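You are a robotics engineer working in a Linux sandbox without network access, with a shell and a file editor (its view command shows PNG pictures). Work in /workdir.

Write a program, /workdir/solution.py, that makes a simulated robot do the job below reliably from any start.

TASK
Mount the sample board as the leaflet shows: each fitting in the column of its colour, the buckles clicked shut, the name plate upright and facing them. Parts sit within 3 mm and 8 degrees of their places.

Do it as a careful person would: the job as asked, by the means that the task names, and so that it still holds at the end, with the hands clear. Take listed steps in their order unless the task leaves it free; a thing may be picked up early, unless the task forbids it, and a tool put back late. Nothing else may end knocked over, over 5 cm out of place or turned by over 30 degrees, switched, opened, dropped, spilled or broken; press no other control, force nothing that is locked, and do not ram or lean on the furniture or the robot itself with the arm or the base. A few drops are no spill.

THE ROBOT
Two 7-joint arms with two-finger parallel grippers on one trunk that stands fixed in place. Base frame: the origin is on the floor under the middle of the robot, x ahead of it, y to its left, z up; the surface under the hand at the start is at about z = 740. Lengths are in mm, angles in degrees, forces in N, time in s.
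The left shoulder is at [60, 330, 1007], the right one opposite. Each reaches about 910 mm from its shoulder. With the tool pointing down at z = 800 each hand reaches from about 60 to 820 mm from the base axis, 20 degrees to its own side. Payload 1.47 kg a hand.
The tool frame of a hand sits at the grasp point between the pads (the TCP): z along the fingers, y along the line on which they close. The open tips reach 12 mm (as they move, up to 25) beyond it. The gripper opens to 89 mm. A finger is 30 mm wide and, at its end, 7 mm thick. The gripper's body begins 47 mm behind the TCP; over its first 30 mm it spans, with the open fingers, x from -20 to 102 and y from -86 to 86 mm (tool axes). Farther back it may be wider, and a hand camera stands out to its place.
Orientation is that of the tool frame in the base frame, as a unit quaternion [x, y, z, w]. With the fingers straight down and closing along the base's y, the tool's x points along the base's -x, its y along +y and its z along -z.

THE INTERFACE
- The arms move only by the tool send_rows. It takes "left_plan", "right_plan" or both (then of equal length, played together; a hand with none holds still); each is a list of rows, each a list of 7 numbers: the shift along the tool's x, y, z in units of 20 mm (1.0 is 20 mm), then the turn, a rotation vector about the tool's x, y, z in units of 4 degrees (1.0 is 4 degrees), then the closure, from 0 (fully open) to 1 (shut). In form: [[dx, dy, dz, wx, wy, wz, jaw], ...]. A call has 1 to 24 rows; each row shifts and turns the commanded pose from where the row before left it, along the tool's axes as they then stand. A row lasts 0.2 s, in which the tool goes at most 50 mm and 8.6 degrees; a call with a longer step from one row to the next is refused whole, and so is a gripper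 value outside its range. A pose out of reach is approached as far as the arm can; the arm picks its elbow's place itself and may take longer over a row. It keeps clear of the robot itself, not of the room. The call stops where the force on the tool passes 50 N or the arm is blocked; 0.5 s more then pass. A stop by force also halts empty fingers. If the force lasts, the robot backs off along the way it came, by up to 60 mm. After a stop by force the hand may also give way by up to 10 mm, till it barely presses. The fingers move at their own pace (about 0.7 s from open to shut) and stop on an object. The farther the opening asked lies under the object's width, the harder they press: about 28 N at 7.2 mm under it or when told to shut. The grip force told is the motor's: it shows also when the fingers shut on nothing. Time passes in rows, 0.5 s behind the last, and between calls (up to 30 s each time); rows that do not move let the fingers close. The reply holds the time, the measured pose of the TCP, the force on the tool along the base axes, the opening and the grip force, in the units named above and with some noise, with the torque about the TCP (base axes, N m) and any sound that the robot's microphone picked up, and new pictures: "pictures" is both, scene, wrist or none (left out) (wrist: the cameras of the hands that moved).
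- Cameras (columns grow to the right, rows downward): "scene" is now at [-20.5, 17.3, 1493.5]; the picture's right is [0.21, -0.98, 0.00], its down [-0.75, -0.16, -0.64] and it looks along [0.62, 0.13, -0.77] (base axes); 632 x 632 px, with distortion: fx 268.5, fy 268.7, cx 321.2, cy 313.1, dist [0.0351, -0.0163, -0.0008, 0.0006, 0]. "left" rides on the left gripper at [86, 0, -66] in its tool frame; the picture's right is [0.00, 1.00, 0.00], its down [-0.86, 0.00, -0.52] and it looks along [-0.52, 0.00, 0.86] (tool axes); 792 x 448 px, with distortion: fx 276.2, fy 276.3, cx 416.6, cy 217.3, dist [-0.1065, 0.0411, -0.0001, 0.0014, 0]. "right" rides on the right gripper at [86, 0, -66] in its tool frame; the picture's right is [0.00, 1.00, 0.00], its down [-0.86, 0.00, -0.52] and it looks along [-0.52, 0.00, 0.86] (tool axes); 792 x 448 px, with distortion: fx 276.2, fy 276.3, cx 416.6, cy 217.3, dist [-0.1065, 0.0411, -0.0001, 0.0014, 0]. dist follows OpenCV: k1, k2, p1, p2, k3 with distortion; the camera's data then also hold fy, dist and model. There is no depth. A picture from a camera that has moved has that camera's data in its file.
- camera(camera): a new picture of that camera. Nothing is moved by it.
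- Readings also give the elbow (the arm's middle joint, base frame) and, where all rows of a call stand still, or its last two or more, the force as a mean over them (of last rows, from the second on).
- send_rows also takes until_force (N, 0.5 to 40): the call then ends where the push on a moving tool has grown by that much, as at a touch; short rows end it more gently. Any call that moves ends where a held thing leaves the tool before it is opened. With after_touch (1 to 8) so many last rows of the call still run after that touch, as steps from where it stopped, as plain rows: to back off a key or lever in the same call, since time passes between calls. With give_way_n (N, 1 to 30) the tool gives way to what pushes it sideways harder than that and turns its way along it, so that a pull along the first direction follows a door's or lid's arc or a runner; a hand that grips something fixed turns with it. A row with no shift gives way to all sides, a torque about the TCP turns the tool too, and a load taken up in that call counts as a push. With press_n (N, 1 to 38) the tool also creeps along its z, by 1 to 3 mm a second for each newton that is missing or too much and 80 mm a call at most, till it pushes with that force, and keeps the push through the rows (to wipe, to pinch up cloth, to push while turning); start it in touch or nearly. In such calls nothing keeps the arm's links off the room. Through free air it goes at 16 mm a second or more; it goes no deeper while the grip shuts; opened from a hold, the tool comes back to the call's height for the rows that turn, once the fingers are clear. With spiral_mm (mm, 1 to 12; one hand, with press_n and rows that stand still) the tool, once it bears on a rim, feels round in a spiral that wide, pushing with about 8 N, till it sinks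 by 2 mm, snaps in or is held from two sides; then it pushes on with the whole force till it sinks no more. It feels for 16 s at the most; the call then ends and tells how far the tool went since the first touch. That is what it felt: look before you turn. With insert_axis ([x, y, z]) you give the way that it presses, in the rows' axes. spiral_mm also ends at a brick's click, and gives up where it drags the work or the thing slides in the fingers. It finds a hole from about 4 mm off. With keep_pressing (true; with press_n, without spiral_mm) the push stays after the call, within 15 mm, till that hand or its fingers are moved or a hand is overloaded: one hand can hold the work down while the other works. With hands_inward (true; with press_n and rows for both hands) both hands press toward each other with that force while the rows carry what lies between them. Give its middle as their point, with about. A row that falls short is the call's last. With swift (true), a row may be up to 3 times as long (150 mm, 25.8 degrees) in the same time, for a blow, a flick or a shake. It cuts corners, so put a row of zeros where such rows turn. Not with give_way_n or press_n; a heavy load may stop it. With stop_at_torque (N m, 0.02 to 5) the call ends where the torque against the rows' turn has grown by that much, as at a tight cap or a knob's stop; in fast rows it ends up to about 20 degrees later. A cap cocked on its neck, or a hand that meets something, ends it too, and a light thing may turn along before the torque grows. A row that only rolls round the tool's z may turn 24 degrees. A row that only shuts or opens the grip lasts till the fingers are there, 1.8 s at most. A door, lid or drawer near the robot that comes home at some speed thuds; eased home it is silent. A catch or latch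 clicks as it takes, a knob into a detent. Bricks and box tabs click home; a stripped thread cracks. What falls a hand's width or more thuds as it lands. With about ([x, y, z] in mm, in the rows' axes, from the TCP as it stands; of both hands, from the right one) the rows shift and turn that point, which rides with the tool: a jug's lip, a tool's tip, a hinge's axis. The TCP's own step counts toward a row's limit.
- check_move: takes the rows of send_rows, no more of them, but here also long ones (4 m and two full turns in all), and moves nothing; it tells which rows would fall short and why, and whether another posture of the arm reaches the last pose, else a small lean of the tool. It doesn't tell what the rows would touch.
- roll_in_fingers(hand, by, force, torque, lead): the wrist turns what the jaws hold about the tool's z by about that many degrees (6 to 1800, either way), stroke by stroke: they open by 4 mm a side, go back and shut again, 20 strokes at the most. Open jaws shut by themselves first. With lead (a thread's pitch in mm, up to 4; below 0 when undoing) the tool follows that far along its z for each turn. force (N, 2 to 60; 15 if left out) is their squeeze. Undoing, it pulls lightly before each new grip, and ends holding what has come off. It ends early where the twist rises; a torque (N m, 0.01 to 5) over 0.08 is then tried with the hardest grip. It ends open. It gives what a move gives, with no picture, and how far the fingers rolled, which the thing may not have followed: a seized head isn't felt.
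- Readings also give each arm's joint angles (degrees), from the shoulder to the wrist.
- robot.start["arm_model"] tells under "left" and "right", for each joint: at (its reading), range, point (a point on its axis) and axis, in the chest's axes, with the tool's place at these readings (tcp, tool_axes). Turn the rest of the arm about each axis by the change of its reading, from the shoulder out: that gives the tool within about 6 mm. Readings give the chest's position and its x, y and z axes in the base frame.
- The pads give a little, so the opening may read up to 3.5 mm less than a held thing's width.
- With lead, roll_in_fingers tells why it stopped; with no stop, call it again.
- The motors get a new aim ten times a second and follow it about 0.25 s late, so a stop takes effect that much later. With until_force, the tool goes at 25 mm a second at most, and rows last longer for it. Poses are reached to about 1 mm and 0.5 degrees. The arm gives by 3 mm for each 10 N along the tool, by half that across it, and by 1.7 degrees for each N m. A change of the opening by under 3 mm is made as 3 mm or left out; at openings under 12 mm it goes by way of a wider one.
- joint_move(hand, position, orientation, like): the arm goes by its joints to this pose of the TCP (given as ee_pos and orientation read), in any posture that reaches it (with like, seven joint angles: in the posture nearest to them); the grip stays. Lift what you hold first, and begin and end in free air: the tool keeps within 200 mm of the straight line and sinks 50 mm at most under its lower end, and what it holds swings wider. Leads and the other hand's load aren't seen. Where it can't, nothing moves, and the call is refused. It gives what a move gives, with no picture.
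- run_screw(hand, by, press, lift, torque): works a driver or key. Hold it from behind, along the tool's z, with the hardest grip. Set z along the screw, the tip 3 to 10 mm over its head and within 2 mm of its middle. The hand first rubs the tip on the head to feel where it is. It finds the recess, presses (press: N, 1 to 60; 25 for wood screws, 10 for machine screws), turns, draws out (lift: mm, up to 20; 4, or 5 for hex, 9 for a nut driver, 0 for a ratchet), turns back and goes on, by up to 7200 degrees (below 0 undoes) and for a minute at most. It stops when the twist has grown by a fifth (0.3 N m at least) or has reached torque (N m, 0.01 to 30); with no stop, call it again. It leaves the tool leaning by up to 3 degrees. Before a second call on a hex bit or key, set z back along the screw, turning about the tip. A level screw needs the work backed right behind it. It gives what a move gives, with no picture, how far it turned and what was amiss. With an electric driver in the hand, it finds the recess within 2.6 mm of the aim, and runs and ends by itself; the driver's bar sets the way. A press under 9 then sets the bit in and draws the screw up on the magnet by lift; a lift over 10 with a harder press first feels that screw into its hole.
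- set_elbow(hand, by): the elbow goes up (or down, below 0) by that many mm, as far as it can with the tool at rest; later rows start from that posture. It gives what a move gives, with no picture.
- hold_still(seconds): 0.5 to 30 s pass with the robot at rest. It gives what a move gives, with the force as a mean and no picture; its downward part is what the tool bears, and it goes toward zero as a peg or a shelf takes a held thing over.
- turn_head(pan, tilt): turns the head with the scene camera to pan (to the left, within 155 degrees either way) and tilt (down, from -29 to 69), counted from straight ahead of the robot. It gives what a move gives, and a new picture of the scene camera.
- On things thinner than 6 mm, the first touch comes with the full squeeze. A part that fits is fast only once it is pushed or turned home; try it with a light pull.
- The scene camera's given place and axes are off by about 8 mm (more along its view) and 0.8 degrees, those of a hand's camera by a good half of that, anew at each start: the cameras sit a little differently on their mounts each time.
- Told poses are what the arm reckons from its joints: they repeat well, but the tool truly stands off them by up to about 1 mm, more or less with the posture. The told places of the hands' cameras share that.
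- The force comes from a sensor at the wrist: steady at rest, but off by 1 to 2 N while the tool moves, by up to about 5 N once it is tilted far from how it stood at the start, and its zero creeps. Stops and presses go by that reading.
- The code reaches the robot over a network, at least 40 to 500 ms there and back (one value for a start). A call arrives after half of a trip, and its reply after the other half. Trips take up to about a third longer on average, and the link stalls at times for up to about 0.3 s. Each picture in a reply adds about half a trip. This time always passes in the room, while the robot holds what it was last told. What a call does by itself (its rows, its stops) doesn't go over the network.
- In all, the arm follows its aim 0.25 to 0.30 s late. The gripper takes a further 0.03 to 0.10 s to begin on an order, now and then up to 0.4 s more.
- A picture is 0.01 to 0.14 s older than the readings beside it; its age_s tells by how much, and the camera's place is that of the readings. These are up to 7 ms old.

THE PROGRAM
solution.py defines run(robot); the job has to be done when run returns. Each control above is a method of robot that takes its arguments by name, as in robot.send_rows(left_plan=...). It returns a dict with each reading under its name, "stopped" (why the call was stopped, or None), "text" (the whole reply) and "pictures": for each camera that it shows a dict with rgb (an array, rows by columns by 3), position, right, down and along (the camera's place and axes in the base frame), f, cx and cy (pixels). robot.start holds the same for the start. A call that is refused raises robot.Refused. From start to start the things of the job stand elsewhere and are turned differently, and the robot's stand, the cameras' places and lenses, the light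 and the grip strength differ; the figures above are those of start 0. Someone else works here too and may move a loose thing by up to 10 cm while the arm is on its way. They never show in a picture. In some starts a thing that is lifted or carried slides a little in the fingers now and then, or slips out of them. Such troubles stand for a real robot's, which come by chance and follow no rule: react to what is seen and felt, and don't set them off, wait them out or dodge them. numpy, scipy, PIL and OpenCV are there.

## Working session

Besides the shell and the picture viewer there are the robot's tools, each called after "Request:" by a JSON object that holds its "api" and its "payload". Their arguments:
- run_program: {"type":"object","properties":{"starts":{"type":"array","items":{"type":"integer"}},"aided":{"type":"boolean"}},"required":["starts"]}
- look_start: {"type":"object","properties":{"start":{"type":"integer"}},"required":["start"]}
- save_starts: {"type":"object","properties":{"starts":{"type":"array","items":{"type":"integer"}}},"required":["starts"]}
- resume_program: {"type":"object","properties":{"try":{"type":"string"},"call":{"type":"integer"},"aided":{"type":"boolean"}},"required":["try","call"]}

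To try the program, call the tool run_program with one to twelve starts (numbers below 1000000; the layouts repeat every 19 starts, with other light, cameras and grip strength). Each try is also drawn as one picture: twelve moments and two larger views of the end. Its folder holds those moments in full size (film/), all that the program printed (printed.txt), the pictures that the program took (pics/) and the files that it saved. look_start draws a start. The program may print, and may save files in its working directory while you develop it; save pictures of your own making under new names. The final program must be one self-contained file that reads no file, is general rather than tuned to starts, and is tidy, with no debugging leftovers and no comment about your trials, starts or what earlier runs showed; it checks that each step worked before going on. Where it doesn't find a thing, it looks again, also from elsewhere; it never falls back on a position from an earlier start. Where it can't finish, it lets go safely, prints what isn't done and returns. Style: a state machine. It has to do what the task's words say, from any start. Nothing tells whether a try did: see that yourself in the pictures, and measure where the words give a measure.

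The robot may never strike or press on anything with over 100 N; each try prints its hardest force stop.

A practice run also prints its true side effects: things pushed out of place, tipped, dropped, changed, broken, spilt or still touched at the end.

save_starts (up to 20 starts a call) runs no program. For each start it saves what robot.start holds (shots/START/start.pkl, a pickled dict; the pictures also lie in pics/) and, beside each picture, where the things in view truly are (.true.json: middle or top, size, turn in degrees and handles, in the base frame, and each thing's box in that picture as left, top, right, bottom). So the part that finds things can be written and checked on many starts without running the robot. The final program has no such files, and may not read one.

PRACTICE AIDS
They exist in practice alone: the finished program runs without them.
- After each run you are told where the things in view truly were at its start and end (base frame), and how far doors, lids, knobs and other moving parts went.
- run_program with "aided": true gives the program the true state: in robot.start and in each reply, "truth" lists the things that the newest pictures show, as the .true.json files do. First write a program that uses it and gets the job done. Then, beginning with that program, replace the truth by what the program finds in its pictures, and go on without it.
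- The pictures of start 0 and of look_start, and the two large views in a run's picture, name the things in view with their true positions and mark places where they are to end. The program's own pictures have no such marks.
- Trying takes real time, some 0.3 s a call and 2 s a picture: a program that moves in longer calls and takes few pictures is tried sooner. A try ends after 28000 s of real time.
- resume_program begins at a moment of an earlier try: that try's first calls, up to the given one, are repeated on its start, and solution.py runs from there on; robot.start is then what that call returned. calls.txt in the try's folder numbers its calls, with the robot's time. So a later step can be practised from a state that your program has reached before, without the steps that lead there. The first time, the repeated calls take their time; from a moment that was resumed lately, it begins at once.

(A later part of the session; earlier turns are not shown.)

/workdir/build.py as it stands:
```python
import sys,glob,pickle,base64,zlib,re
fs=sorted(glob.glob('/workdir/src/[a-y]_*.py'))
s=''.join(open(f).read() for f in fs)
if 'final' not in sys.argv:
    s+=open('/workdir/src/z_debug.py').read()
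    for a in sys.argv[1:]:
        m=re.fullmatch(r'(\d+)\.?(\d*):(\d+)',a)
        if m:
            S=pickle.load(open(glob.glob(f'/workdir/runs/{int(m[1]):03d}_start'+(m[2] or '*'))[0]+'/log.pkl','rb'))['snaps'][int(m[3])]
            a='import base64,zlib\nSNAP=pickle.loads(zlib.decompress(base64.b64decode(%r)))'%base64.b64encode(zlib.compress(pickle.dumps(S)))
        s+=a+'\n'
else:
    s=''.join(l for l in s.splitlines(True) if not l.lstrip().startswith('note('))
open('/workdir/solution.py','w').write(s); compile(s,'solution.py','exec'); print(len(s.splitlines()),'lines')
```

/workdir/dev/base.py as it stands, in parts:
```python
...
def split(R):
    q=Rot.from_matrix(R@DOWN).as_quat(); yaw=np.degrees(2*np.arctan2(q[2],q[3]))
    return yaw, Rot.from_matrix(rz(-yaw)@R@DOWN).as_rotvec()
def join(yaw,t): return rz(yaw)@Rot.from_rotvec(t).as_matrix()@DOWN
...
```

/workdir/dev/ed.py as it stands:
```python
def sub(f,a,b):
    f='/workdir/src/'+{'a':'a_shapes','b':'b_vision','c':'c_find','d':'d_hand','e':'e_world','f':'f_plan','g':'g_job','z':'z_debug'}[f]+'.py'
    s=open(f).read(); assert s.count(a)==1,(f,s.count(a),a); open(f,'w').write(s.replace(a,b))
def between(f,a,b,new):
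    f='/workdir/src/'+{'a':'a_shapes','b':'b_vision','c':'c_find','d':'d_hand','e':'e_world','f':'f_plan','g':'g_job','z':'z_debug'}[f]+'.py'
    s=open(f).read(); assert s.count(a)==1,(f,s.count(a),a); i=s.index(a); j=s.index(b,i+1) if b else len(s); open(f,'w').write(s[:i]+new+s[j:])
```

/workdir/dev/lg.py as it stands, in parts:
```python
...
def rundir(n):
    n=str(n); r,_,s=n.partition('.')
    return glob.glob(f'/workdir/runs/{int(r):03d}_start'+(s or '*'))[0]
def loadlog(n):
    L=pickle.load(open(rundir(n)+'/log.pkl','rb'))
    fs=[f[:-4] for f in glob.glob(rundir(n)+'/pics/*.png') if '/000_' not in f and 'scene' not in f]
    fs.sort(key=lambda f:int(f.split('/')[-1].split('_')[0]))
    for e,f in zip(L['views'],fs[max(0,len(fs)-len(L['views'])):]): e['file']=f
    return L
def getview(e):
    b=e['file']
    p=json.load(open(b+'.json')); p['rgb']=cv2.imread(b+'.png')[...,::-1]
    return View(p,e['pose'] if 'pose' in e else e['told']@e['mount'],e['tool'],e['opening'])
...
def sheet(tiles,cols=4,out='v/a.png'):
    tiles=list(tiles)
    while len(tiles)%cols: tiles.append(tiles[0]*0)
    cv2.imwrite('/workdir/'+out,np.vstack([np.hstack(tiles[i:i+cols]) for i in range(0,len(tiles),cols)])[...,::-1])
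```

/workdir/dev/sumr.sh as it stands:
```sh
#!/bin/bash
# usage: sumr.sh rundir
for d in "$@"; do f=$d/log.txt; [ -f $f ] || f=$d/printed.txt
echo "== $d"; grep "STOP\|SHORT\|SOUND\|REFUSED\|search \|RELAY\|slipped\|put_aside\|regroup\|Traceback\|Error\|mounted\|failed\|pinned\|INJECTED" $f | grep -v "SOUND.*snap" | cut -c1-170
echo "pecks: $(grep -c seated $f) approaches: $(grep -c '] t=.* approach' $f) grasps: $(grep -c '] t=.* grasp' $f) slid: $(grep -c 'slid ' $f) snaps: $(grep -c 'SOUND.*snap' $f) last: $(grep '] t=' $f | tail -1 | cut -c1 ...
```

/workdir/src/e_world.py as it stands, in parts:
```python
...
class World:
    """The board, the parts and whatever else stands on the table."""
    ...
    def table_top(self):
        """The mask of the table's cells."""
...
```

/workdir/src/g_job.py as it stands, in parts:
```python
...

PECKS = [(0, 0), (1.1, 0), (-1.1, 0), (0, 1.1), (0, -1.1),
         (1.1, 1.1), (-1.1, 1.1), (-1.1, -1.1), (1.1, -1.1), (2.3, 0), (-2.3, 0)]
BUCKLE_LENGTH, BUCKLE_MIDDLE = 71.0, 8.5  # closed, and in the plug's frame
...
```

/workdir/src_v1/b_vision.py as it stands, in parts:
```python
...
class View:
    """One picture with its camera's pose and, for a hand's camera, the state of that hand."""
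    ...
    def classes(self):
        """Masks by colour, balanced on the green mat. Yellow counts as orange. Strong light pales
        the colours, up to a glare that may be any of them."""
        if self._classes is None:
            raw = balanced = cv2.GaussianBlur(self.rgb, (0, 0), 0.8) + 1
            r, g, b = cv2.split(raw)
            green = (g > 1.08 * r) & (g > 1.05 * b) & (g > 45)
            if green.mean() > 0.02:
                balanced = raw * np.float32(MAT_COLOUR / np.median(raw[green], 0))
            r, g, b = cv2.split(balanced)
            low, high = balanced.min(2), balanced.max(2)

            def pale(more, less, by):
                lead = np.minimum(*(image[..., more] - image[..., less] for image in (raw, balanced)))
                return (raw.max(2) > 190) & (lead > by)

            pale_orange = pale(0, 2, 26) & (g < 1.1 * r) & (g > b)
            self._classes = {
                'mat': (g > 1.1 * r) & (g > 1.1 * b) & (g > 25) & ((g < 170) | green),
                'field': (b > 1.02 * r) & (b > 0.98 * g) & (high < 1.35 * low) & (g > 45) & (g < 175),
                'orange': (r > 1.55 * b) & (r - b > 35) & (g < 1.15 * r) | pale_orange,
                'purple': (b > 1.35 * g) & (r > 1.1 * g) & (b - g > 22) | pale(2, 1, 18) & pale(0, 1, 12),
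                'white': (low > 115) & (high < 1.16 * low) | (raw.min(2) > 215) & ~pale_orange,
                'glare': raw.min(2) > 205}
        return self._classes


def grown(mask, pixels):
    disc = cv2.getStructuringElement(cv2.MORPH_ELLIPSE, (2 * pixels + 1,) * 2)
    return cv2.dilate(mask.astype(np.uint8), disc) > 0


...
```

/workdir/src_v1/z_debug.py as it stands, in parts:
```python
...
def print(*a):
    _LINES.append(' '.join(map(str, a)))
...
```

```bash
cd /workdir && bash dev/sumr.sh runs/042_start51[0-24-9] runs/042_start52*; cut -c1-200 runs/042_start513/log.txt | sed -n '8,120p'
```

```text
== runs/042_start510
    STOP 76 joint_move stopped (right hand): the held thing left the tool; the commanded pose is now the measured one
    SOUND 76 thud
The name plate slipped out of the fingers.
    pinned name plate [ 520.27 -318.19  748.  ] 0.972 2599.396 [ 517.57 -320.79  739.8    -0.58    1.46   49.12]
[76-83] t=163 cpu=5.2 search name plate right J=[8, 15, -3, 117, 1, 48, 5]
pecks: 26 approaches: 20 grasps: 20 slid: 3 snaps: 3 last: [510-511] t=825 cpu=0.0 finish orange bu
== runs/042_start511
    pinned name plate [ 360.48 -210.81  748.  ] 0.869 2471.693 [ 358.34 -210.66  739.94    0.1    -0.57    9.21]
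[68-76] t=174 cpu=4.0 search name plate left J=[56, 37, -1, 82, 1, 61, 75]
    plan RELAY [ 520. -110.  740.] cost 9.593 gripyaw 0 pitch 0 open 28.0 facing 1.165 [ 423.91 -364.8   740.      0.      0.    -57.4 ]
    STOP 190 send_rows stopped in row 1 (left hand): the held thing left the tool; the commanded pose is now the measured one
The white cord end slipped out of the fingers.
[192-202] t=385 cpu=0.6 search white cord end left J=[32, 50, -2, 61, 1, 69, 90]
    plan RELAY [ 565. -125.  740.] cost 9.075 gripyaw 15 pitch 0 open 27.7 facing 0.0 [ 542.85 -414.69  740.      0.      0.      0.  ]
    STOP 229 joint_move stopped (right hand): the held thing left the tool; the commanded pose is now the measured one
The orange cord end slipped out of the fingers.
    pinned orange cord end [ 557.81 -366.48  748.  ] 0.964 181.846 [ 558.34 -367.41  739.77    0.05    0.22    3.39]
[229-236] t=453 cpu=2.6 search orange cord end right J=[-3, 9, -2, 125, 0, 46, 155]
    plan RELAY [ 565. -125.  740.] cost 9.592 gripyaw 15 pitch 0 open 27.7 facing 0.0 [ 558.01 -367.56  740.      0.      0.      3.39]
pecks: 17 approaches: 22 grasps: 22 slid: 3 snaps: 3 last: [529-530] t=957 cpu=0.0 finish orange bu
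== runs/042_start512
    plan RELAY [535.  10. 756.] cost 24.563 gripyaw 330 pitch -10 open 28.0 facing 0.793 [ 785.76 -213.95  740.      0.      0.     87.71]
    REFUSED 2 [ 786.05 -213.49  845.    -82.57  149.85    7.22] [535.6    9.55 845.    43.   164.81  -3.51] [  38.25   27.01   -0.    102.69  -12.48   46.99 -104.22]
    plan RELAY [ 535. -110.  740.] cost 11.58 gripyaw 0 pitch 0 open 28.0 facing 0.782 [ 459.33 -362.27  740.      0.      0.    165.3 ]
    STOP 179 joint_move stopped (left hand): the held thing left the tool; the commanded pose is now the measured one
The orange barrel lock slipped out of the fingers.
    pinned orange barrel lock [636.94 133.5  764.  ] 0.922 469.052 [623.84 128.76 763.74 -16.13  88.81  13.32]
[179-186] t=408 cpu=4.3 search orange barrel lock left J=[13, 30, 0, 94, 0, 56, 72]
    plan RELAY [445.   129.84 764.  ] cost 26.497 gripyaw 105 pitch -15 open 42.003 facing 0.0 [623.84 128.76 763.74 -16.13  88.81  13.32]
    pinned orange barrel lock [459.87 130.24 764.  ] 0.938 468.839 [445.54 129.56 764.25  -4.25  90.48  -2.44]
[197-205] t=452 cpu=2.9 search orange barrel lock left J=[29, 5, -6, 130, 1, 45, 82]
    plan RELAY [489.85 115.   756.08] cost 4.501 gripyaw 0 pitch 55 open 27.956 facing 0.0 [445.54 129.56 764.25  -4.25  90.48  -2.44]
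    pinned orange barrel lock [491.06 109.16 764.  ] 0.908 455.525 [492.03 114.21 755.03  -1.02  -0.56   1.39]
[218-226] t=500 cpu=4.0 search orange barrel lock left J=[25, 9, -2, 125, 0, 46, 103]
    plan RELAY [ 460. -215.  740.] cost 9.6 gripyaw 45 pitch 0 open 27.7 facing 0.0 [ 408.44 -322.03  740.      0.      0.      0.  ]
pecks: 16 approaches: 26 grasps: 26 slid: 3 snaps: 3 last: [571-572] t=1201 cpu=0.0 finish orange b
== runs/042_start514
    plan RELAY [580. 100. 740.] cost 9.642 gripyaw 0 pitch 0 open 27.7 facing 0.0 [639.52 177.36 740.     0.     0.     0.  ]
    plan RELAY [580. 115. 740.] cost 11.846 gripyaw 0 pitch 0 open 59.0 facing 0.0 [642.86 324.84 740.     0.     0.   -40.3 ]
pecks: 16 approaches: 21 grasps: 21 slid: 3 snaps: 3 last: [490-491] t=792 cpu=0.0 finish orange bu
== runs/042_start515
    plan RELAY [ 520. -170.  740.] cost 9.923 gripyaw 90 pitch 0 open 22.0 facing 1.0 [ 568.19 -398.74  740.      0.      0.     95.01]
    plan RELAY [ 580. -110.  740.] cost 8.629 gripyaw 0 pitch 0 open 28.0 facing 0.691 [ 595.44 -155.83  740.      0.      0.    -13.71]
    plan RELAY [565. 115. 756.] cost 9.831 gripyaw 0 pitch 0 open 27.7 facing 0.0 [528.94 598.74 740.     0.     0.     0.  ]
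    plan RELAY [ 550. -140.  740.] cost 11.745 gripyaw 0 pitch 0 open 27.7 facing 0.0 [ 625.85 -257.61  740.      0.      0.      0.  ]
    plan RELAY [ 565. -125.  740.] cost 9.073 gripyaw 0 pitch 0 open 27.7 facing 0.0 [ 495.98 -279.56  740.      0.      0.      0.  ]
    plan RELAY [565. 115. 756.] cost 42.287 gripyaw 270 pitch 20 open 41.33 facing 0.0 [ 821.17  429.63  740.     -0.     -0.   -107.67]
pecks: 17 approaches: 26 grasps: 26 slid: 4 snaps: 3 last: [576-577] t=1024 cpu=0.0 finish orange b
== runs/042_start516
    plan RELAY [ 505. -170.  740.] cost 8.72 gripyaw 0 pitch 0 open 28.0 facing 1.226 [ 384.18 -486.89  740.      0.      0.     66.8 ]
pecks: 18 approaches: 20 grasps: 20 slid: 4 snaps: 3 last: [496-497] t=835 cpu=0.0 finish orange bu
== runs/042_start517
    plan RELAY [535. -20. 756.] cost 11.966 gripyaw 15 pitch 0 open 27.7 facing 0.0 [679.24 358.16 740.     0.     0.     0.  ]
pecks: 18 approaches: 21 grasps: 21 slid: 3 snaps: 3 last: [496-497] t=814 cpu=0.0 finish orange bu
== runs/042_start518
    plan RELAY [460. 100. 740.] cost 9.039 gripyaw 0 pitch 0 open 27.7 facing 0.0 [406.21 259.39 740.     0.     0.     0.  ]
    plan RELAY [400. 130. 740.] cost 8.554 gripyaw 15 pitch 0 open 27.7 facing 0.0 [364.36 195.69 740.     0.     0.     0.  ]
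pecks: 18 approaches: 21 grasps: 21 slid: 3 snaps: 3 last: [499-500] t=865 cpu=0.0 finish orange bu
== runs/042_start519
    STOP 167 joint_move stopped (left hand): the held thing left the tool; the commanded pose is now the measured one
The orange barrel lock slipped out of the fingers.
    pinned orange barrel lock [509.79 194.72 764.  ] 0.858 401.67 [516.32 190.16 754.93  -1.31   1.08  14.26]
[167-174] t=314 cpu=3.5 search orange barrel lock left J=[14, 11, -3, 122, 1, 47, 70]
    plan RELAY [ 505. -185.  740.] cost 8.326 gripyaw 180 pitch 0 open 47.0 facing 0.0 [ 539.23 -279.82  740.      0.      0.      8.59]
pecks: 24 approaches: 22 grasps: 22 slid: 3 snaps: 3 last: [529-530] t=924 cpu=0.0 finish orange bu
== runs/042_start520
    plan RELAY [ 475. -155.  740.] cost 8.73 gripyaw 0 pitch 0 open 28.0 facing 0.849 [ 362.72 -362.91  740.      0.      0.    -56.09]
    plan RELAY [610. -65. 740.] cost 10.644 gripyaw 0 pitch 0 open 27.7 facing 0.0 [ 667.8 -152.2  740.     0.     0.     0. ]
    plan RELAY [ 490. -155.  740.] cost 8.744 gripyaw 180 pitch 0 open 47.0 facing 0.0 [ 500.13 -294.36  740.      0.      0.      5.92]
pecks: 18 approaches: 23 grasps: 23 slid: 3 snaps: 3 last: [523-524] t=925 cpu=0.0 finish orange bu
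== runs/042_start521
pecks: 22 approaches: 20 grasps: 20 slid: 3 snaps: 3 last: [507-508] t=892 cpu=0.0 finish orange bu
    left [ 90.89   0.33 -63.32 -24.6  -24.58  87.17] [ 0.    0.   -1.32]
    right [ 93.7    3.26 -72.97 -24.24 -24.77  87.79] [ 0.03 -0.08 -0.01]
    name plate [ 739.7  -225.4   740.     77.23] 0.637 0.0
    white barrel lock None 0.0 0.0
    purple barrel lock [416.91   1.62 740.   109.17] 1.04 0.482
    orange barrel lock [ 508.93 -225.63  740.    -38.78] 0.71 0.18
    white cord end [595.48 271.27 740.     0.  ] 0.919 0.0
    purple cord end None 0.0 0.0
    orange cord end None 0.0 0.0
    white strap ring [463.96 550.78 740.   -58.39] 1.026 0.0
    purple strap ring [596.62 543.16 740.   122.49] 1.051 0.0
    orange strap ring [669.86 525.33 740.   -29.24] 1.007 0.0
    white strap slider None 0.0 0.0
    purple strap slider [739.11 326.11 740.   120.47] 0.925 0.0
    orange strap slider [427.34 332.26 740.    70.8 ] 0.999 0.0
    white buckle housing [529.91 351.83 740.     9.53] 0.861 0.0
    purple buckle housing [ 582.07 -136.38  740.    -15.55] 0.798 0.0
    orange buckle housing [479.05 431.25 740.   -16.67] 0.989 0.0
    white buckle prong [471.73 269.09 740.     3.18] 0.957 0.0
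    purple buckle prong [ 437.01 -176.42  740.      5.21] 0.786 0.0
    orange buckle prong [ 658.36 -305.97  740.     17.33] 0.551 0.0
    track name plate [-3.    2.63  0.    0.    0.   -0.26] 0.926 0.998
    ripple 0.206 0.005 1311.971
[60-63] t=133 cpu=0.5 find_front name plate left J=[-14, -43, -2, 155, -2, 68, -159]
    track name plate [ 0.07  0.33  0.    0.    0.   -0.07] 0.983 0.999
[63-66] t=138 cpu=0.4 approach name plate right J=[8, 52, 3, 60, -2, 68, -157]
    plan RELAY [535.  -5. 756.] cost 9.831 gripyaw 90 pitch 0 open 22.0 facing 1.0 [ 736.77 -222.44  740.     -0.     -0.   -103.1 ]
    grasped 10.0 10.0 [ 0.    0.02  0.    0.    0.   -0.11] [-0.04 -0.04 -0.32  0.13  0.1  -0.11] [0.  0.2 0.1]
[66-69] t=144 cpu=0.0 grasp name plate right J=[7, 56, 3, 63, -3, 61, -156]
[69-73] t=154 cpu=0.0 carry name plate right J=[35, 32, 0, 102, 0, 46, 124]
[73-76] t=159 cpu=0.0 set_down name plate right J=[35, 30, -1, 101, 0, 49, 124]
    track name plate [ 0.73 -0.93  0.    0.    0.    0.19] 0.981 0.991
[76-81] t=172 cpu=0.5 approach name plate left J=[32, 28, 4, 99, -2, 53, -53]
    plan mounts cost 1.831 gripyaw 90 pitch 0 open 22.0 facing 0.2 [535.9   -5.85 756.     0.     0.     0.51]
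    grasped 10.0 10.0 [ 0.14  0.   -0.   -0.    0.   -0.11] [ 0.2   0.35 -0.03 -0.08  0.08 -0.11] [-0.1  0.1  0.1]
[81-84] t=178 cpu=0.0 grasp name plate left J=[34, 33, 2, 100, -1, 46, -54]
    board [ 0.59 -1.52  0.6  -0.09 -0.26 -0.  ] 0.836
[84-89] t=185 cpu=0.1 carry name plate left J=[21, 58, 1, 55, -1, 67, -68]
    seated (0, 0) [ 0.62 -0.58  6.66 -0.07  0.25 -0.13] [ 0.2 -0.1  1.2] 10.0
    seated (1.1, 0) [ 0.41  0.52  6.56  0.01  0.34 -0.13] [-0.1  0.9  0.5] 10.0
    seated (-1.1, 0) [ 0.52 -0.58  6.46 -0.07  0.25 -0.13] [ 0.2 -0.3  1.2] 10.0
    seated (0, 1.1) [ 0.82  0.43  6.66 -0.07 -0.07 -0.21] [0.6 0.3 0.7] 10.0
    seated (0, -1.1) [-0.18 -0.58  6.26  0.01  0.01 -0.21] [-0.1 -0.1  0.4] 10.0
    seated (1.1, 1.1) [ 0.71  0.23  6.56  0.18 -0.15 -0.13] [1.7 2.4 0.1] 10.0
    seated (-1.1, 1.1) [ 0.32 -1.57  6.37 -0.15 -0.31 -0.21] [1.  0.2 0.6] 10.0
    seated (-1.1, -1.1) [-0.18 -0.68  6.26 -0.23 -0.07 -0.13] [-0.1 -0.1  0.4] 10.0
    seated (1.1, -1.1) [-0.09  0.42  6.55 -0.07  0.09 -0.13] [-1.7  2.4  0.8] 10.0
    seated (2.3, 0) [ 0.51  1.42  6.85  0.26 -0.23 -0.13] [ 0.7  2.6 -0.1] 10.0
    seated (-2.3, 0) [-0.47 -1.58  6.37 -0.15 -0.15 -0.13] [ 0.2 -1.4  0.8] 10.0
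[89-122] t=232 cpu=0.1 seat name plate left J=[21, 57, 2, 56, -2, 66, -68]
[122-122] t=232 cpu=0.4 put_aside name plate left J=[21, 57, 2, 56, -2, 66, -68]
[122-126] t=240 cpu=0.0 carry name plate left J=[12, 68, 2, 40, -2, 72, -77]
[126-129] t=244 cpu=0.0 set_down name plate left J=[12, 67, 2, 39, -2, 74, -77]
    track name plate [-0.17  0.4   0.    0.    0.    0.21] 0.984 0.984
[129-133] t=250 cpu=0.4 approach name plate left J=[12, 64, 2, 38, -2, 78, -76]
    plan mounts cost 1.046 gripyaw 90 pitch 0 open 22.0 facing 0.2 [760.13 174.59 740.     0.     0.     0.62]
    grasped 10.0 10.0 [ 0.42  0.    0.   -0.    0.   -0.21] [ 0.37 -0.39  2.27 -0.08 -0.08 -0.21] [ 0.8 -0.3  3. ]
[133-136] t=257 cpu=0.0 grasp name plate left J=[12, 68, 2, 40, -2, 71, -76]
    board [ 0.39 -1.76  0.3  -0.13 -0.29  0.09] 0.822
[136-141] t=265 cpu=0.1 carry name plate left J=[20, 58, 4, 55, -3, 68, -67]
    seated (0, 0) [ 0.46  0.29 -0.    0.13 -0.04 -0.06] [ 0.  -0.1  0.6] 10.0
[141-145] t=271 cpu=0.0 seat name plate left J=[21, 57, 2, 55, -2, 68, -67]
    board [ 0.2   0.08  0.38 -0.09 -0.27 -0.02] 0.869
    board [ 0.21  0.37 -0.07 -0.16 -0.22  0.  ] 0.835
    track name plate [ 0.21 -0.13  0.    0.    0.    0.12] 0.926 0.981
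    track name plate [ 0.86 -0.54  0.    0.    0.    0.23] 0.917 0.998
    ripple 0.158 0.007 1806.759
    confirm name plate [True, True] [1.26 0.34] 1.0
[145-151] t=280 cpu=0.7 verify name plate left J=[21, 47, 2, 66, -2, 67, -156]
    pinned white barrel lock [ 594.93 -217.71  748.  ] 0.343 147.433 [ 579.25 -225.2   752.07  -22.18   85.32   24.13]
    pinned white barrel lock [391.77 706.91 748.  ] 0.367 694.047 [356.08 654.61 749.98 -59.51  72.89  82.29]
[151-211] t=425 cpu=8.2 search white barrel lock left J=[-13, -44, -2, 156, -2, 68, -158]
[211-267] t=556 cpu=4.8 search white barrel lock left J=[-24, 64, 1, 36, -1, 81, -63]
    pinned white barrel lock [ 594.4  -217.43  748.  ] 0.442 213.492 [ 587.93 -217.75  744.1   -16.3    83.42   25.2 ]
[267-311] t=699 cpu=5.6 search white barrel lock left J=[-24, 27, 0, 83, 0, 70, -165]
[311-312] t=702 cpu=0.0 finish white barrel lock left J=[-14, -43, -2, 156, -1, 68, -159]
```

```bash
cd /workdir && head -8 runs/042_start513/log.txt | cut -c1-200; cat > /tmp/v.py <<'E'
exec(open('/workdir/dev/lg.py').read())
L=loadlog('42.513'); mat,seen,cl,tall=L['maps']
w=World(); w.mat=mat; top=w.table_top()
im=np.zeros(mat.shape+(3,),np.uint8); im[seen]=(80,80,80); im[mat]=(0,160,0); im[grown(top,1)&~top]=(255,0,0)
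im=cv2.resize(im[::-1,::-1],(792,448),interpolation=cv2.INTER_NEAREST)
tiles=[im]
es=[e for e in L['views'] if e['hand']=='right'][:5]
print([(e['state'],e['hand']) for e in L['views'][:16]])
for e in es[:2]+[L['views'][1]]:
    v=getview(e); tiles.append(v.rgb.astype(np.uint8)); m=v.rgb.astype(np.uint8)//3; m[v.classes['mat']]=(0,160,0); m[v.classes['white']]=255; tiles.append(m)
sc=cv2.imread(rundir('42.513')+'/pics/000_scene.png')[...,::-1]; tiles.insert(1,cv2.resize(sc[100:457],(792,448)))
sheet([cv2.resize(t,None,fx=.75,fy=.75,interpolation=cv2.INTER_AREA) for t in tiles],2)
E
python /tmp/v.py
```

```text
[0-4] t=8 cpu=0.0 clear_arms  left J=[-13, -43, -2, 156, -2, 68, -158]
[4-4] t=8 cpu=0.8 find_board  left J=[-13, -43, -2, 156, -2, 68, -158]
    camera [ 0.86 -5.69  0.73 -0.2   0.15 -0.4  -2.38  5.37  0.29] 1.527 5
    camera [  2.48  -3.36 -11.24   0.02  -0.36   0.08  -0.03   0.08  -0.25] 0.606 5
[4-39] t=81 cpu=6.2 calibrate  left J=[-13, -43, -2, 156, -2, 68, -158]
[39-60] t=126 cpu=3.9 survey  left J=[-14, -18, 1, 138, 0, 60, -165]
    board [587.62  70.37 756.     0.     0.     0.29] leaflet [818.93 169.11 740.     0.     0.   -10.04] clutter 1108
    left [ 90.89   0.33 -63.32 -24.6  -24.58  87.17] [ 0.    0.   -1.32]
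[('calibrate', 'left'), ('calibrate', 'left'), ('calibrate', 'left'), ('calibrate', 'left'), ('calibrate', 'left'), ('calibrate', 'right'), ('calibrate', 'right'), ('calibrate', 'right'), ('calibrate', 'right'), ('calibrate', 'right'), ('survey', 'right'), ('survey', 'right'), ('survey', 'right'), ('survey', 'right'), ('survey', 'right'), ('survey', 'left')]
```

View /workdir/v/a.png

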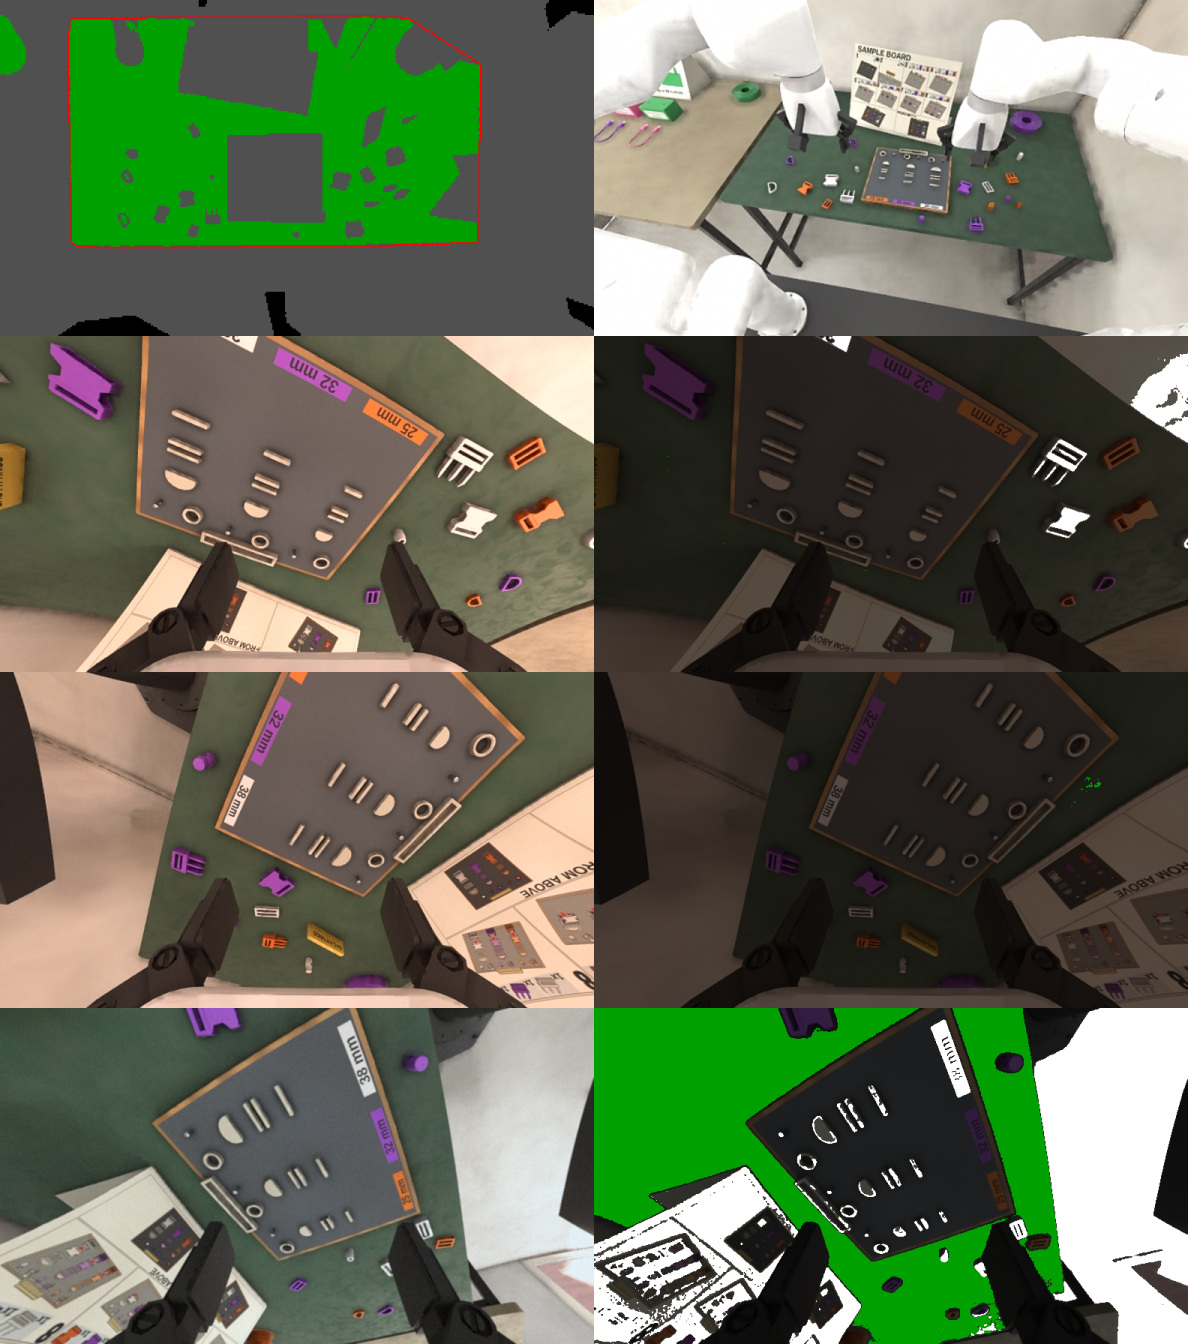

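Request:
{"api": "save_starts", "payload": {"starts": [600,601,602,603,604,605,606,607,608,609,610,611,612,613,614,615,616,617,618,619]}}

```text
shots/600: start.pkl, pics/000_scene.true.json, pics/000_right.true.json, pics/000_left.true.json
shots/601: start.pkl, pics/000_scene.true.json, pics/000_right.true.json, pics/000_left.true.json
shots/602: start.pkl, pics/000_scene.true.json, pics/000_right.true.json, pics/000_left.true.json
shots/603: start.pkl, pics/000_scene.true.json, pics/000_right.true.json, pics/000_left.true.json
shots/604: start.pkl, pics/000_scene.true.json, pics/000_right.true.json, pics/000_left.true.json
shots/605: start.pkl, pics/000_scene.true.json, pics/000_right.true.json, pics/000_left.true.json
shots/606: start.pkl, pics/000_scene.true.json, pics/000_right.true.json, pics/000_left.true.json
shots/607: start.pkl, pics/000_scene.true.json, pics/000_right.true.json, pics/000_left.true.json
shots/608: start.pkl, pics/000_scene.true.json, pics/000_right.true.json, pics/000_left.true.json
shots/609: start.pkl, pics/000_scene.true.json, pics/000_right.true.json, pics/000_left.true.json
shots/610: start.pkl, pics/000_scene.true.json, pics/000_right.true.json, pics/000_left.true.json
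shots/611: start.pkl, pics/000_scene.true.json, pics/000_right.true.json, pics/000_left.true.json
shots/612: start.pkl, pics/000_scene.true.json, pics/000_right.true.json, pics/000_left.true.json
shots/613: start.pkl, pics/000_scene.true.json, pics/000_right.true.json, pics/000_left.true.json
shots/614: start.pkl, pics/000_scene.true.json, pics/000_right.true.json, pics/000_left.true.json
shots/615: start.pkl, pics/000_scene.true.json, pics/000_right.true.json, pics/000_left.true.json
shots/616: start.pkl, pics/000_scene.true.json, pics/000_right.true.json, pics/000_left.true.json
shots/617: start.pkl, pics/000_scene.true.json, pics/000_right.true.json, pics/000_left.true.json
shots/618: start.pkl, pics/000_scene.true.json, pics/000_right.true.json, pics/000_left.true.json
shots/619: start.pkl, pics/000_scene.true.json, pics/000_right.true.json, pics/000_left.true.json
```

```bash
cd /workdir && ls shots | wc -l; ls shots | sort -n | tr '\n' ' '; cat > dev/casts.py <<'E'
import glob,cv2,numpy as np
rows={}
for f in glob.glob('/workdir/shots/*/pics/000_*.png')+glob.glob('/workdir/runs/*/pics/000_*.png'):
    if 'scene' in f or 'true' in f: continue
    p=f.split('/'); st=int(p[3].split('start')[-1]); key=(st,p[-1][4:-4])
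    if key in rows: continue
    im=cv2.GaussianBlur(cv2.imread(f)[...,::-1].astype('f'),(0,0),.8)+1; r,g,b=cv2.split(im)
    m=(g*g>1.17*r*b)&(r<1.6*b)&(b<1.6*r)&(g>30)
    if m.mean()<.02: print('none',key); continue
    c=np.median(im[m],0); old=((g>1.08*r)&(g>1.05*b)&(g>45)).mean()
    rows[key]=(*c,np.log(c[0]/c[2]),np.log(c[1]**2/c[0]/c[2])/2,m.mean(),old/m.mean())
K=list(rows); A=np.array([rows[k] for k in K]); np.set_printoptions(precision=2,suppress=True,linewidth=200)
print(len(K)); print(np.percentile(A,[0,1,5,50,95,99,100],axis=0))
for col in (1,3,4,6):
    o=np.argsort(A[:,col]); print(col,[(K[i][0],K[i][1][0],round(float(A[i,col]),2)) for i in o[:7]],'...',[(K[i][0],K[i][1][0],round(float(A[i,col]),2)) for i in o[-6:]])
E
python dev/casts.py
```

```text
199
0 1 2 3 4 5 6 7 8 9 10 11 12 13 14 15 16 17 18 200 201 202 203 204 205 206 207 208 209 210 211 212 213 214 215 216 217 218 219 220 221 222 223 224 225 226 227 228 229 230 231 232 233 234 235 236 237 238 239 240 241 242 243 244 245 246 247 248 249 250 251 252 253 254 255 256 257 258 259 260 261 262 263 264 265 266 267 268 269 270 271 272 273 274 275 276 277 278 279 280 281 282 283 284 285 286 287 288 289 290 291 292 293 294 295 296 297 298 299 300 301 302 303 304 305 306 307 308 309 310 311 312 313 314 315 316 317 318 319 320 321 322 323 324 325 326 327 328 329 330 331 332 333 334 335 336 337 338 339 340 341 342 343 344 345 346 347 348 349 350 351 352 353 354 355 356 357 358 359 600 601 602 603 604 605 606 607 608 609 610 611 612 613 614 615 616 617 618 619 510
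[[ 53.33  64.26  49.36  -0.22   0.16   0.15   0.01]
 [ 56.22  69.74  56.4   -0.18   0.18   0.27   0.89]
 [ 63.09  77.89  61.56  -0.13   0.18   0.3    0.94]
 [ 77.72  95.13  77.68   0.01   0.2    0.41   0.97]
 [ 93.77 113.99  94.04   0.13   0.23   0.51   0.99]
 [102.86 126.   106.35   0.15   0.23   0.54   0.99]
 [191.05 237.42 201.2    0.27   0.25   0.55   0.99]]
1 [(241, 'r', 64.26), (203, 'r', 66.05), (393, 'r', 66.24), (511, 'l', 66.81), (303, 'r', 69.34), (296, 'r', 69.73), (359, 'r', 69.85)] ... [(353, 'l', 126.01), (256, 'l', 126.25), (262, 'l', 134.61), (16, 'r', 138.11), (315, 'l', 155.55), (243, 'l', 237.42)]
3 [(517, 'r', -0.22), (216, 'l', -0.19), (397, 'l', -0.19), (399, 'l', -0.19), (0, 'l', -0.18), (18, 'l', -0.18), (260, 'r', -0.17)] ... [(322, 'r', 0.15), (335, 'l', 0.15), (106, 'r', 0.16), (224, 'r', 0.16), (261, 'l', 0.17), (513, 'r', 0.27)]
4 [(603, 'l', 0.16), (513, 'r', 0.16), (520, 'r', 0.17), (12, 'l', 0.17), (223, 'l', 0.18), (105, 'l', 0.18), (260, 'l', 0.18)] ... [(10, 'l', 0.23), (517, 'r', 0.23), (235, 'l', 0.24), (351, 'r', 0.24), (350, 'r', 0.24), (235, 'r', 0.25)]
6 [(513, 'r', 0.01), (335, 'l', 0.71), (261, 'l', 0.76), (241, 'r', 0.83), (332, 'r', 0.88), (106, 'r', 0.89), (267, 'r', 0.91)] ... [(390, 'r', 0.99), (397, 'r', 0.99), (223, 'r', 0.99), (114008, 'r', 0.99), (317, 'r', 0.99), (380, 'r', 0.99)]
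```

```bash
cd /workdir && python - <<'E'
exec(open('/workdir/dev/ed.py').read())
sub('b',"green = (g > 1.08 * r) & (g > 1.05 * b) & (g > 45)","green = (g * g > 1.24 * r * b) & (r < 1.55 * b) & (b < 1.55 * r) & (g > 40)  # in any cast")
E
cat > /tmp/w.py <<'E'
import glob,random
old={}; exec(''.join(open(f).read() for f in sorted(glob.glob('/workdir/src_v1/[a-b]_*.py'))),old)
exec(open('/workdir/dev/lg.py').read())
fs=[f for f in glob.glob('/workdir/runs/0[34]*/pics/*.png')+glob.glob('/workdir/shots/*/pics/000_*.png') if 'scene' not in f and 'start513' not in f]
random.seed(1); random.shuffle(fs); out=[]
for f in fs[:900]+glob.glob('/workdir/shots/243/pics/000_left.png'):
    p=dict(rgb=cv2.imread(f)[...,::-1],f=1,cx=0,cy=0); a=old['View'](p,None).classes; b=View(p,None).classes
    out.append(([(a[k]^b[k]).mean()*100 for k in a],f))
A=np.array([o[0] for o in out]); print(list(a)); print(np.percentile(A,[50,95,99,100],axis=0))
out.sort(key=lambda o:-sum(o[0]))
for o in out[:6]: print(np.array(o[0]),o[1])
def show(cl):
    m=np.zeros(cl['mat'].shape+(3,),np.uint8)
    for k,c in (('field',(70,70,130)),('mat',(0,130,0)),('orange',(255,128,0)),('purple',(200,0,255)),('white',(255,255,255))): m[cl[k]]=c
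    return m
L=loadlog('42.513'); tiles=[]
for f in [e['file']+'.png' for e in L['views'] if e['hand']=='right'][5:7]+[o[1] for o in out[:2]]:
    p=dict(rgb=cv2.imread(f)[...,::-1],f=1,cx=0,cy=0); tiles+=[p['rgb'],show(old['View'](p,None).classes),show(View(p,None).classes)]
sheet([cv2.resize(t,None,fx=.55,fy=.55,interpolation=cv2.INTER_AREA) for t in tiles],3)
E
python /tmp/w.py
```

```text
['mat', 'field', 'orange', 'purple', 'white', 'glare']
[[0.01 0.05 0.01 0.   0.04 0.  ]
 [0.07 0.52 0.25 0.   0.52 0.  ]
 [0.23 1.75 1.08 0.02 1.23 0.  ]
 [0.9  6.12 3.85 0.06 7.05 0.  ]]
[0.13 1.77 0.05 0.01 7.05 0.  ] /workdir/runs/039_start19003/pics/100_right.png
[0.01 6.12 0.   0.01 0.06 0.  ] /workdir/runs/042_start519/pics/382_left.png
[0.13 0.12 3.85 0.   1.36 0.  ] /workdir/runs/042_start511/pics/111_right.png
[0.45 1.72 1.59 0.03 1.39 0.  ] /workdir/runs/035_start381/pics/520_right.png
[0.9  0.38 1.26 0.02 1.74 0.  ] /workdir/runs/035_start381/pics/051_right.png
[0.36 2.8  0.15 0.03 0.17 0.  ] /workdir/runs/042_start511/pics/420_left.png
```

View /workdir/v/a.png

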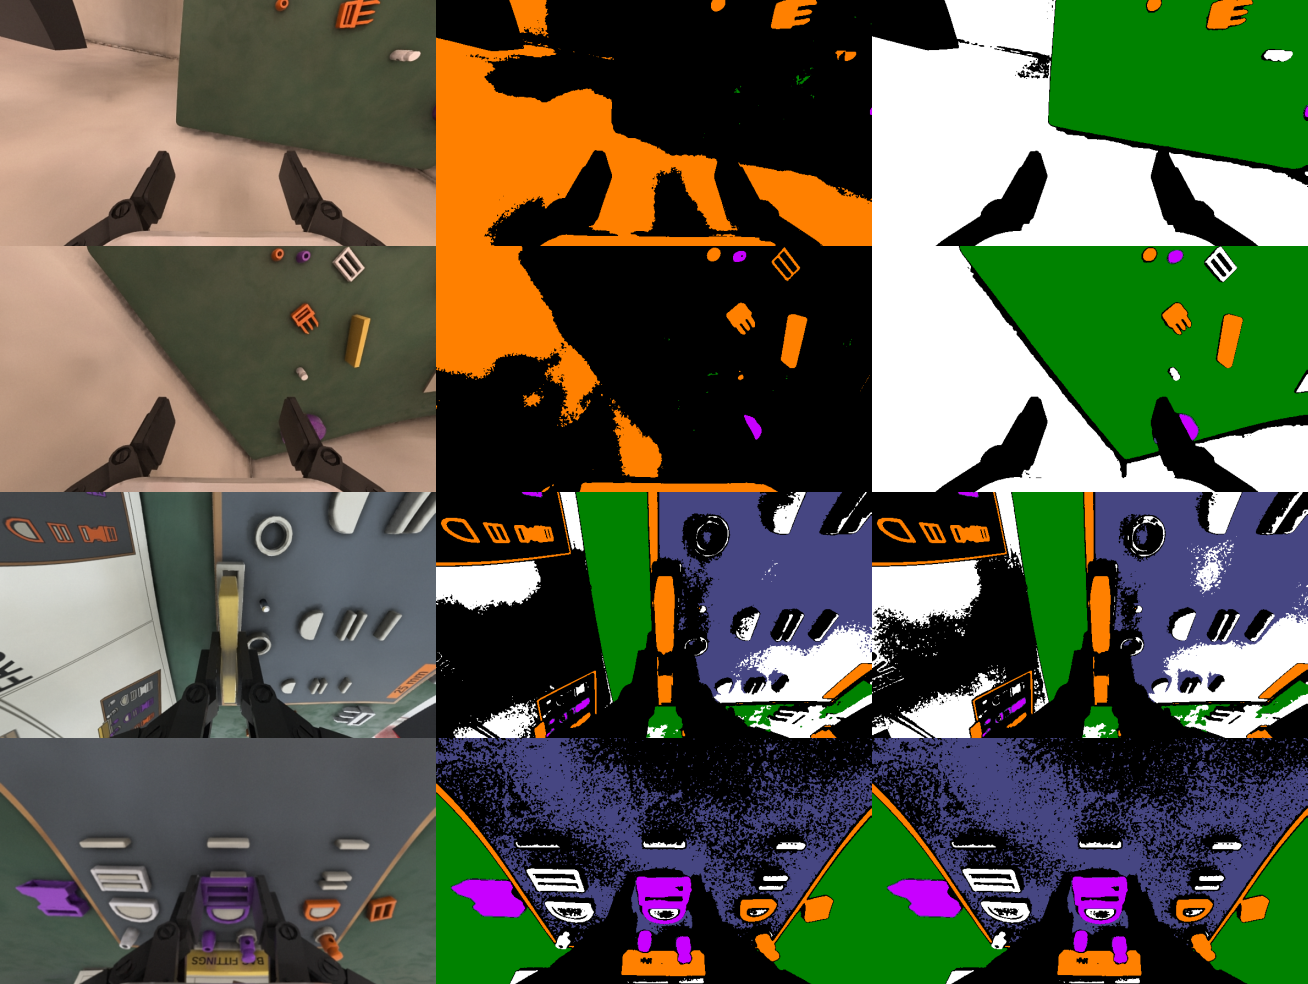

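```bash
cd /workdir && python - <<'E'
exec(open('/workdir/dev/ed.py').read())
sub('g',"""PECKS = [(0, 0), (1.1, 0), (-1.1, 0), (0, 1.1), (0, -1.1),
         (1.1, 1.1), (-1.1, 1.1), (-1.1, -1.1), (1.1, -1.1), (2.3, 0), (-2.3, 0)]""","""PECKS = [(0, 0), (1.1, 0), (-1.1, 0), (0, 1.1), (0, -1.1), (1.1, 1.1), (-1.1, 1.1), (-1.1, -1.1), (1.1, -1.1),
         (2.3, 0), (-2.3, 0), (0, 2.3), (0, -2.3)]""")
E
python build.py
```

```text
2556 lines
```

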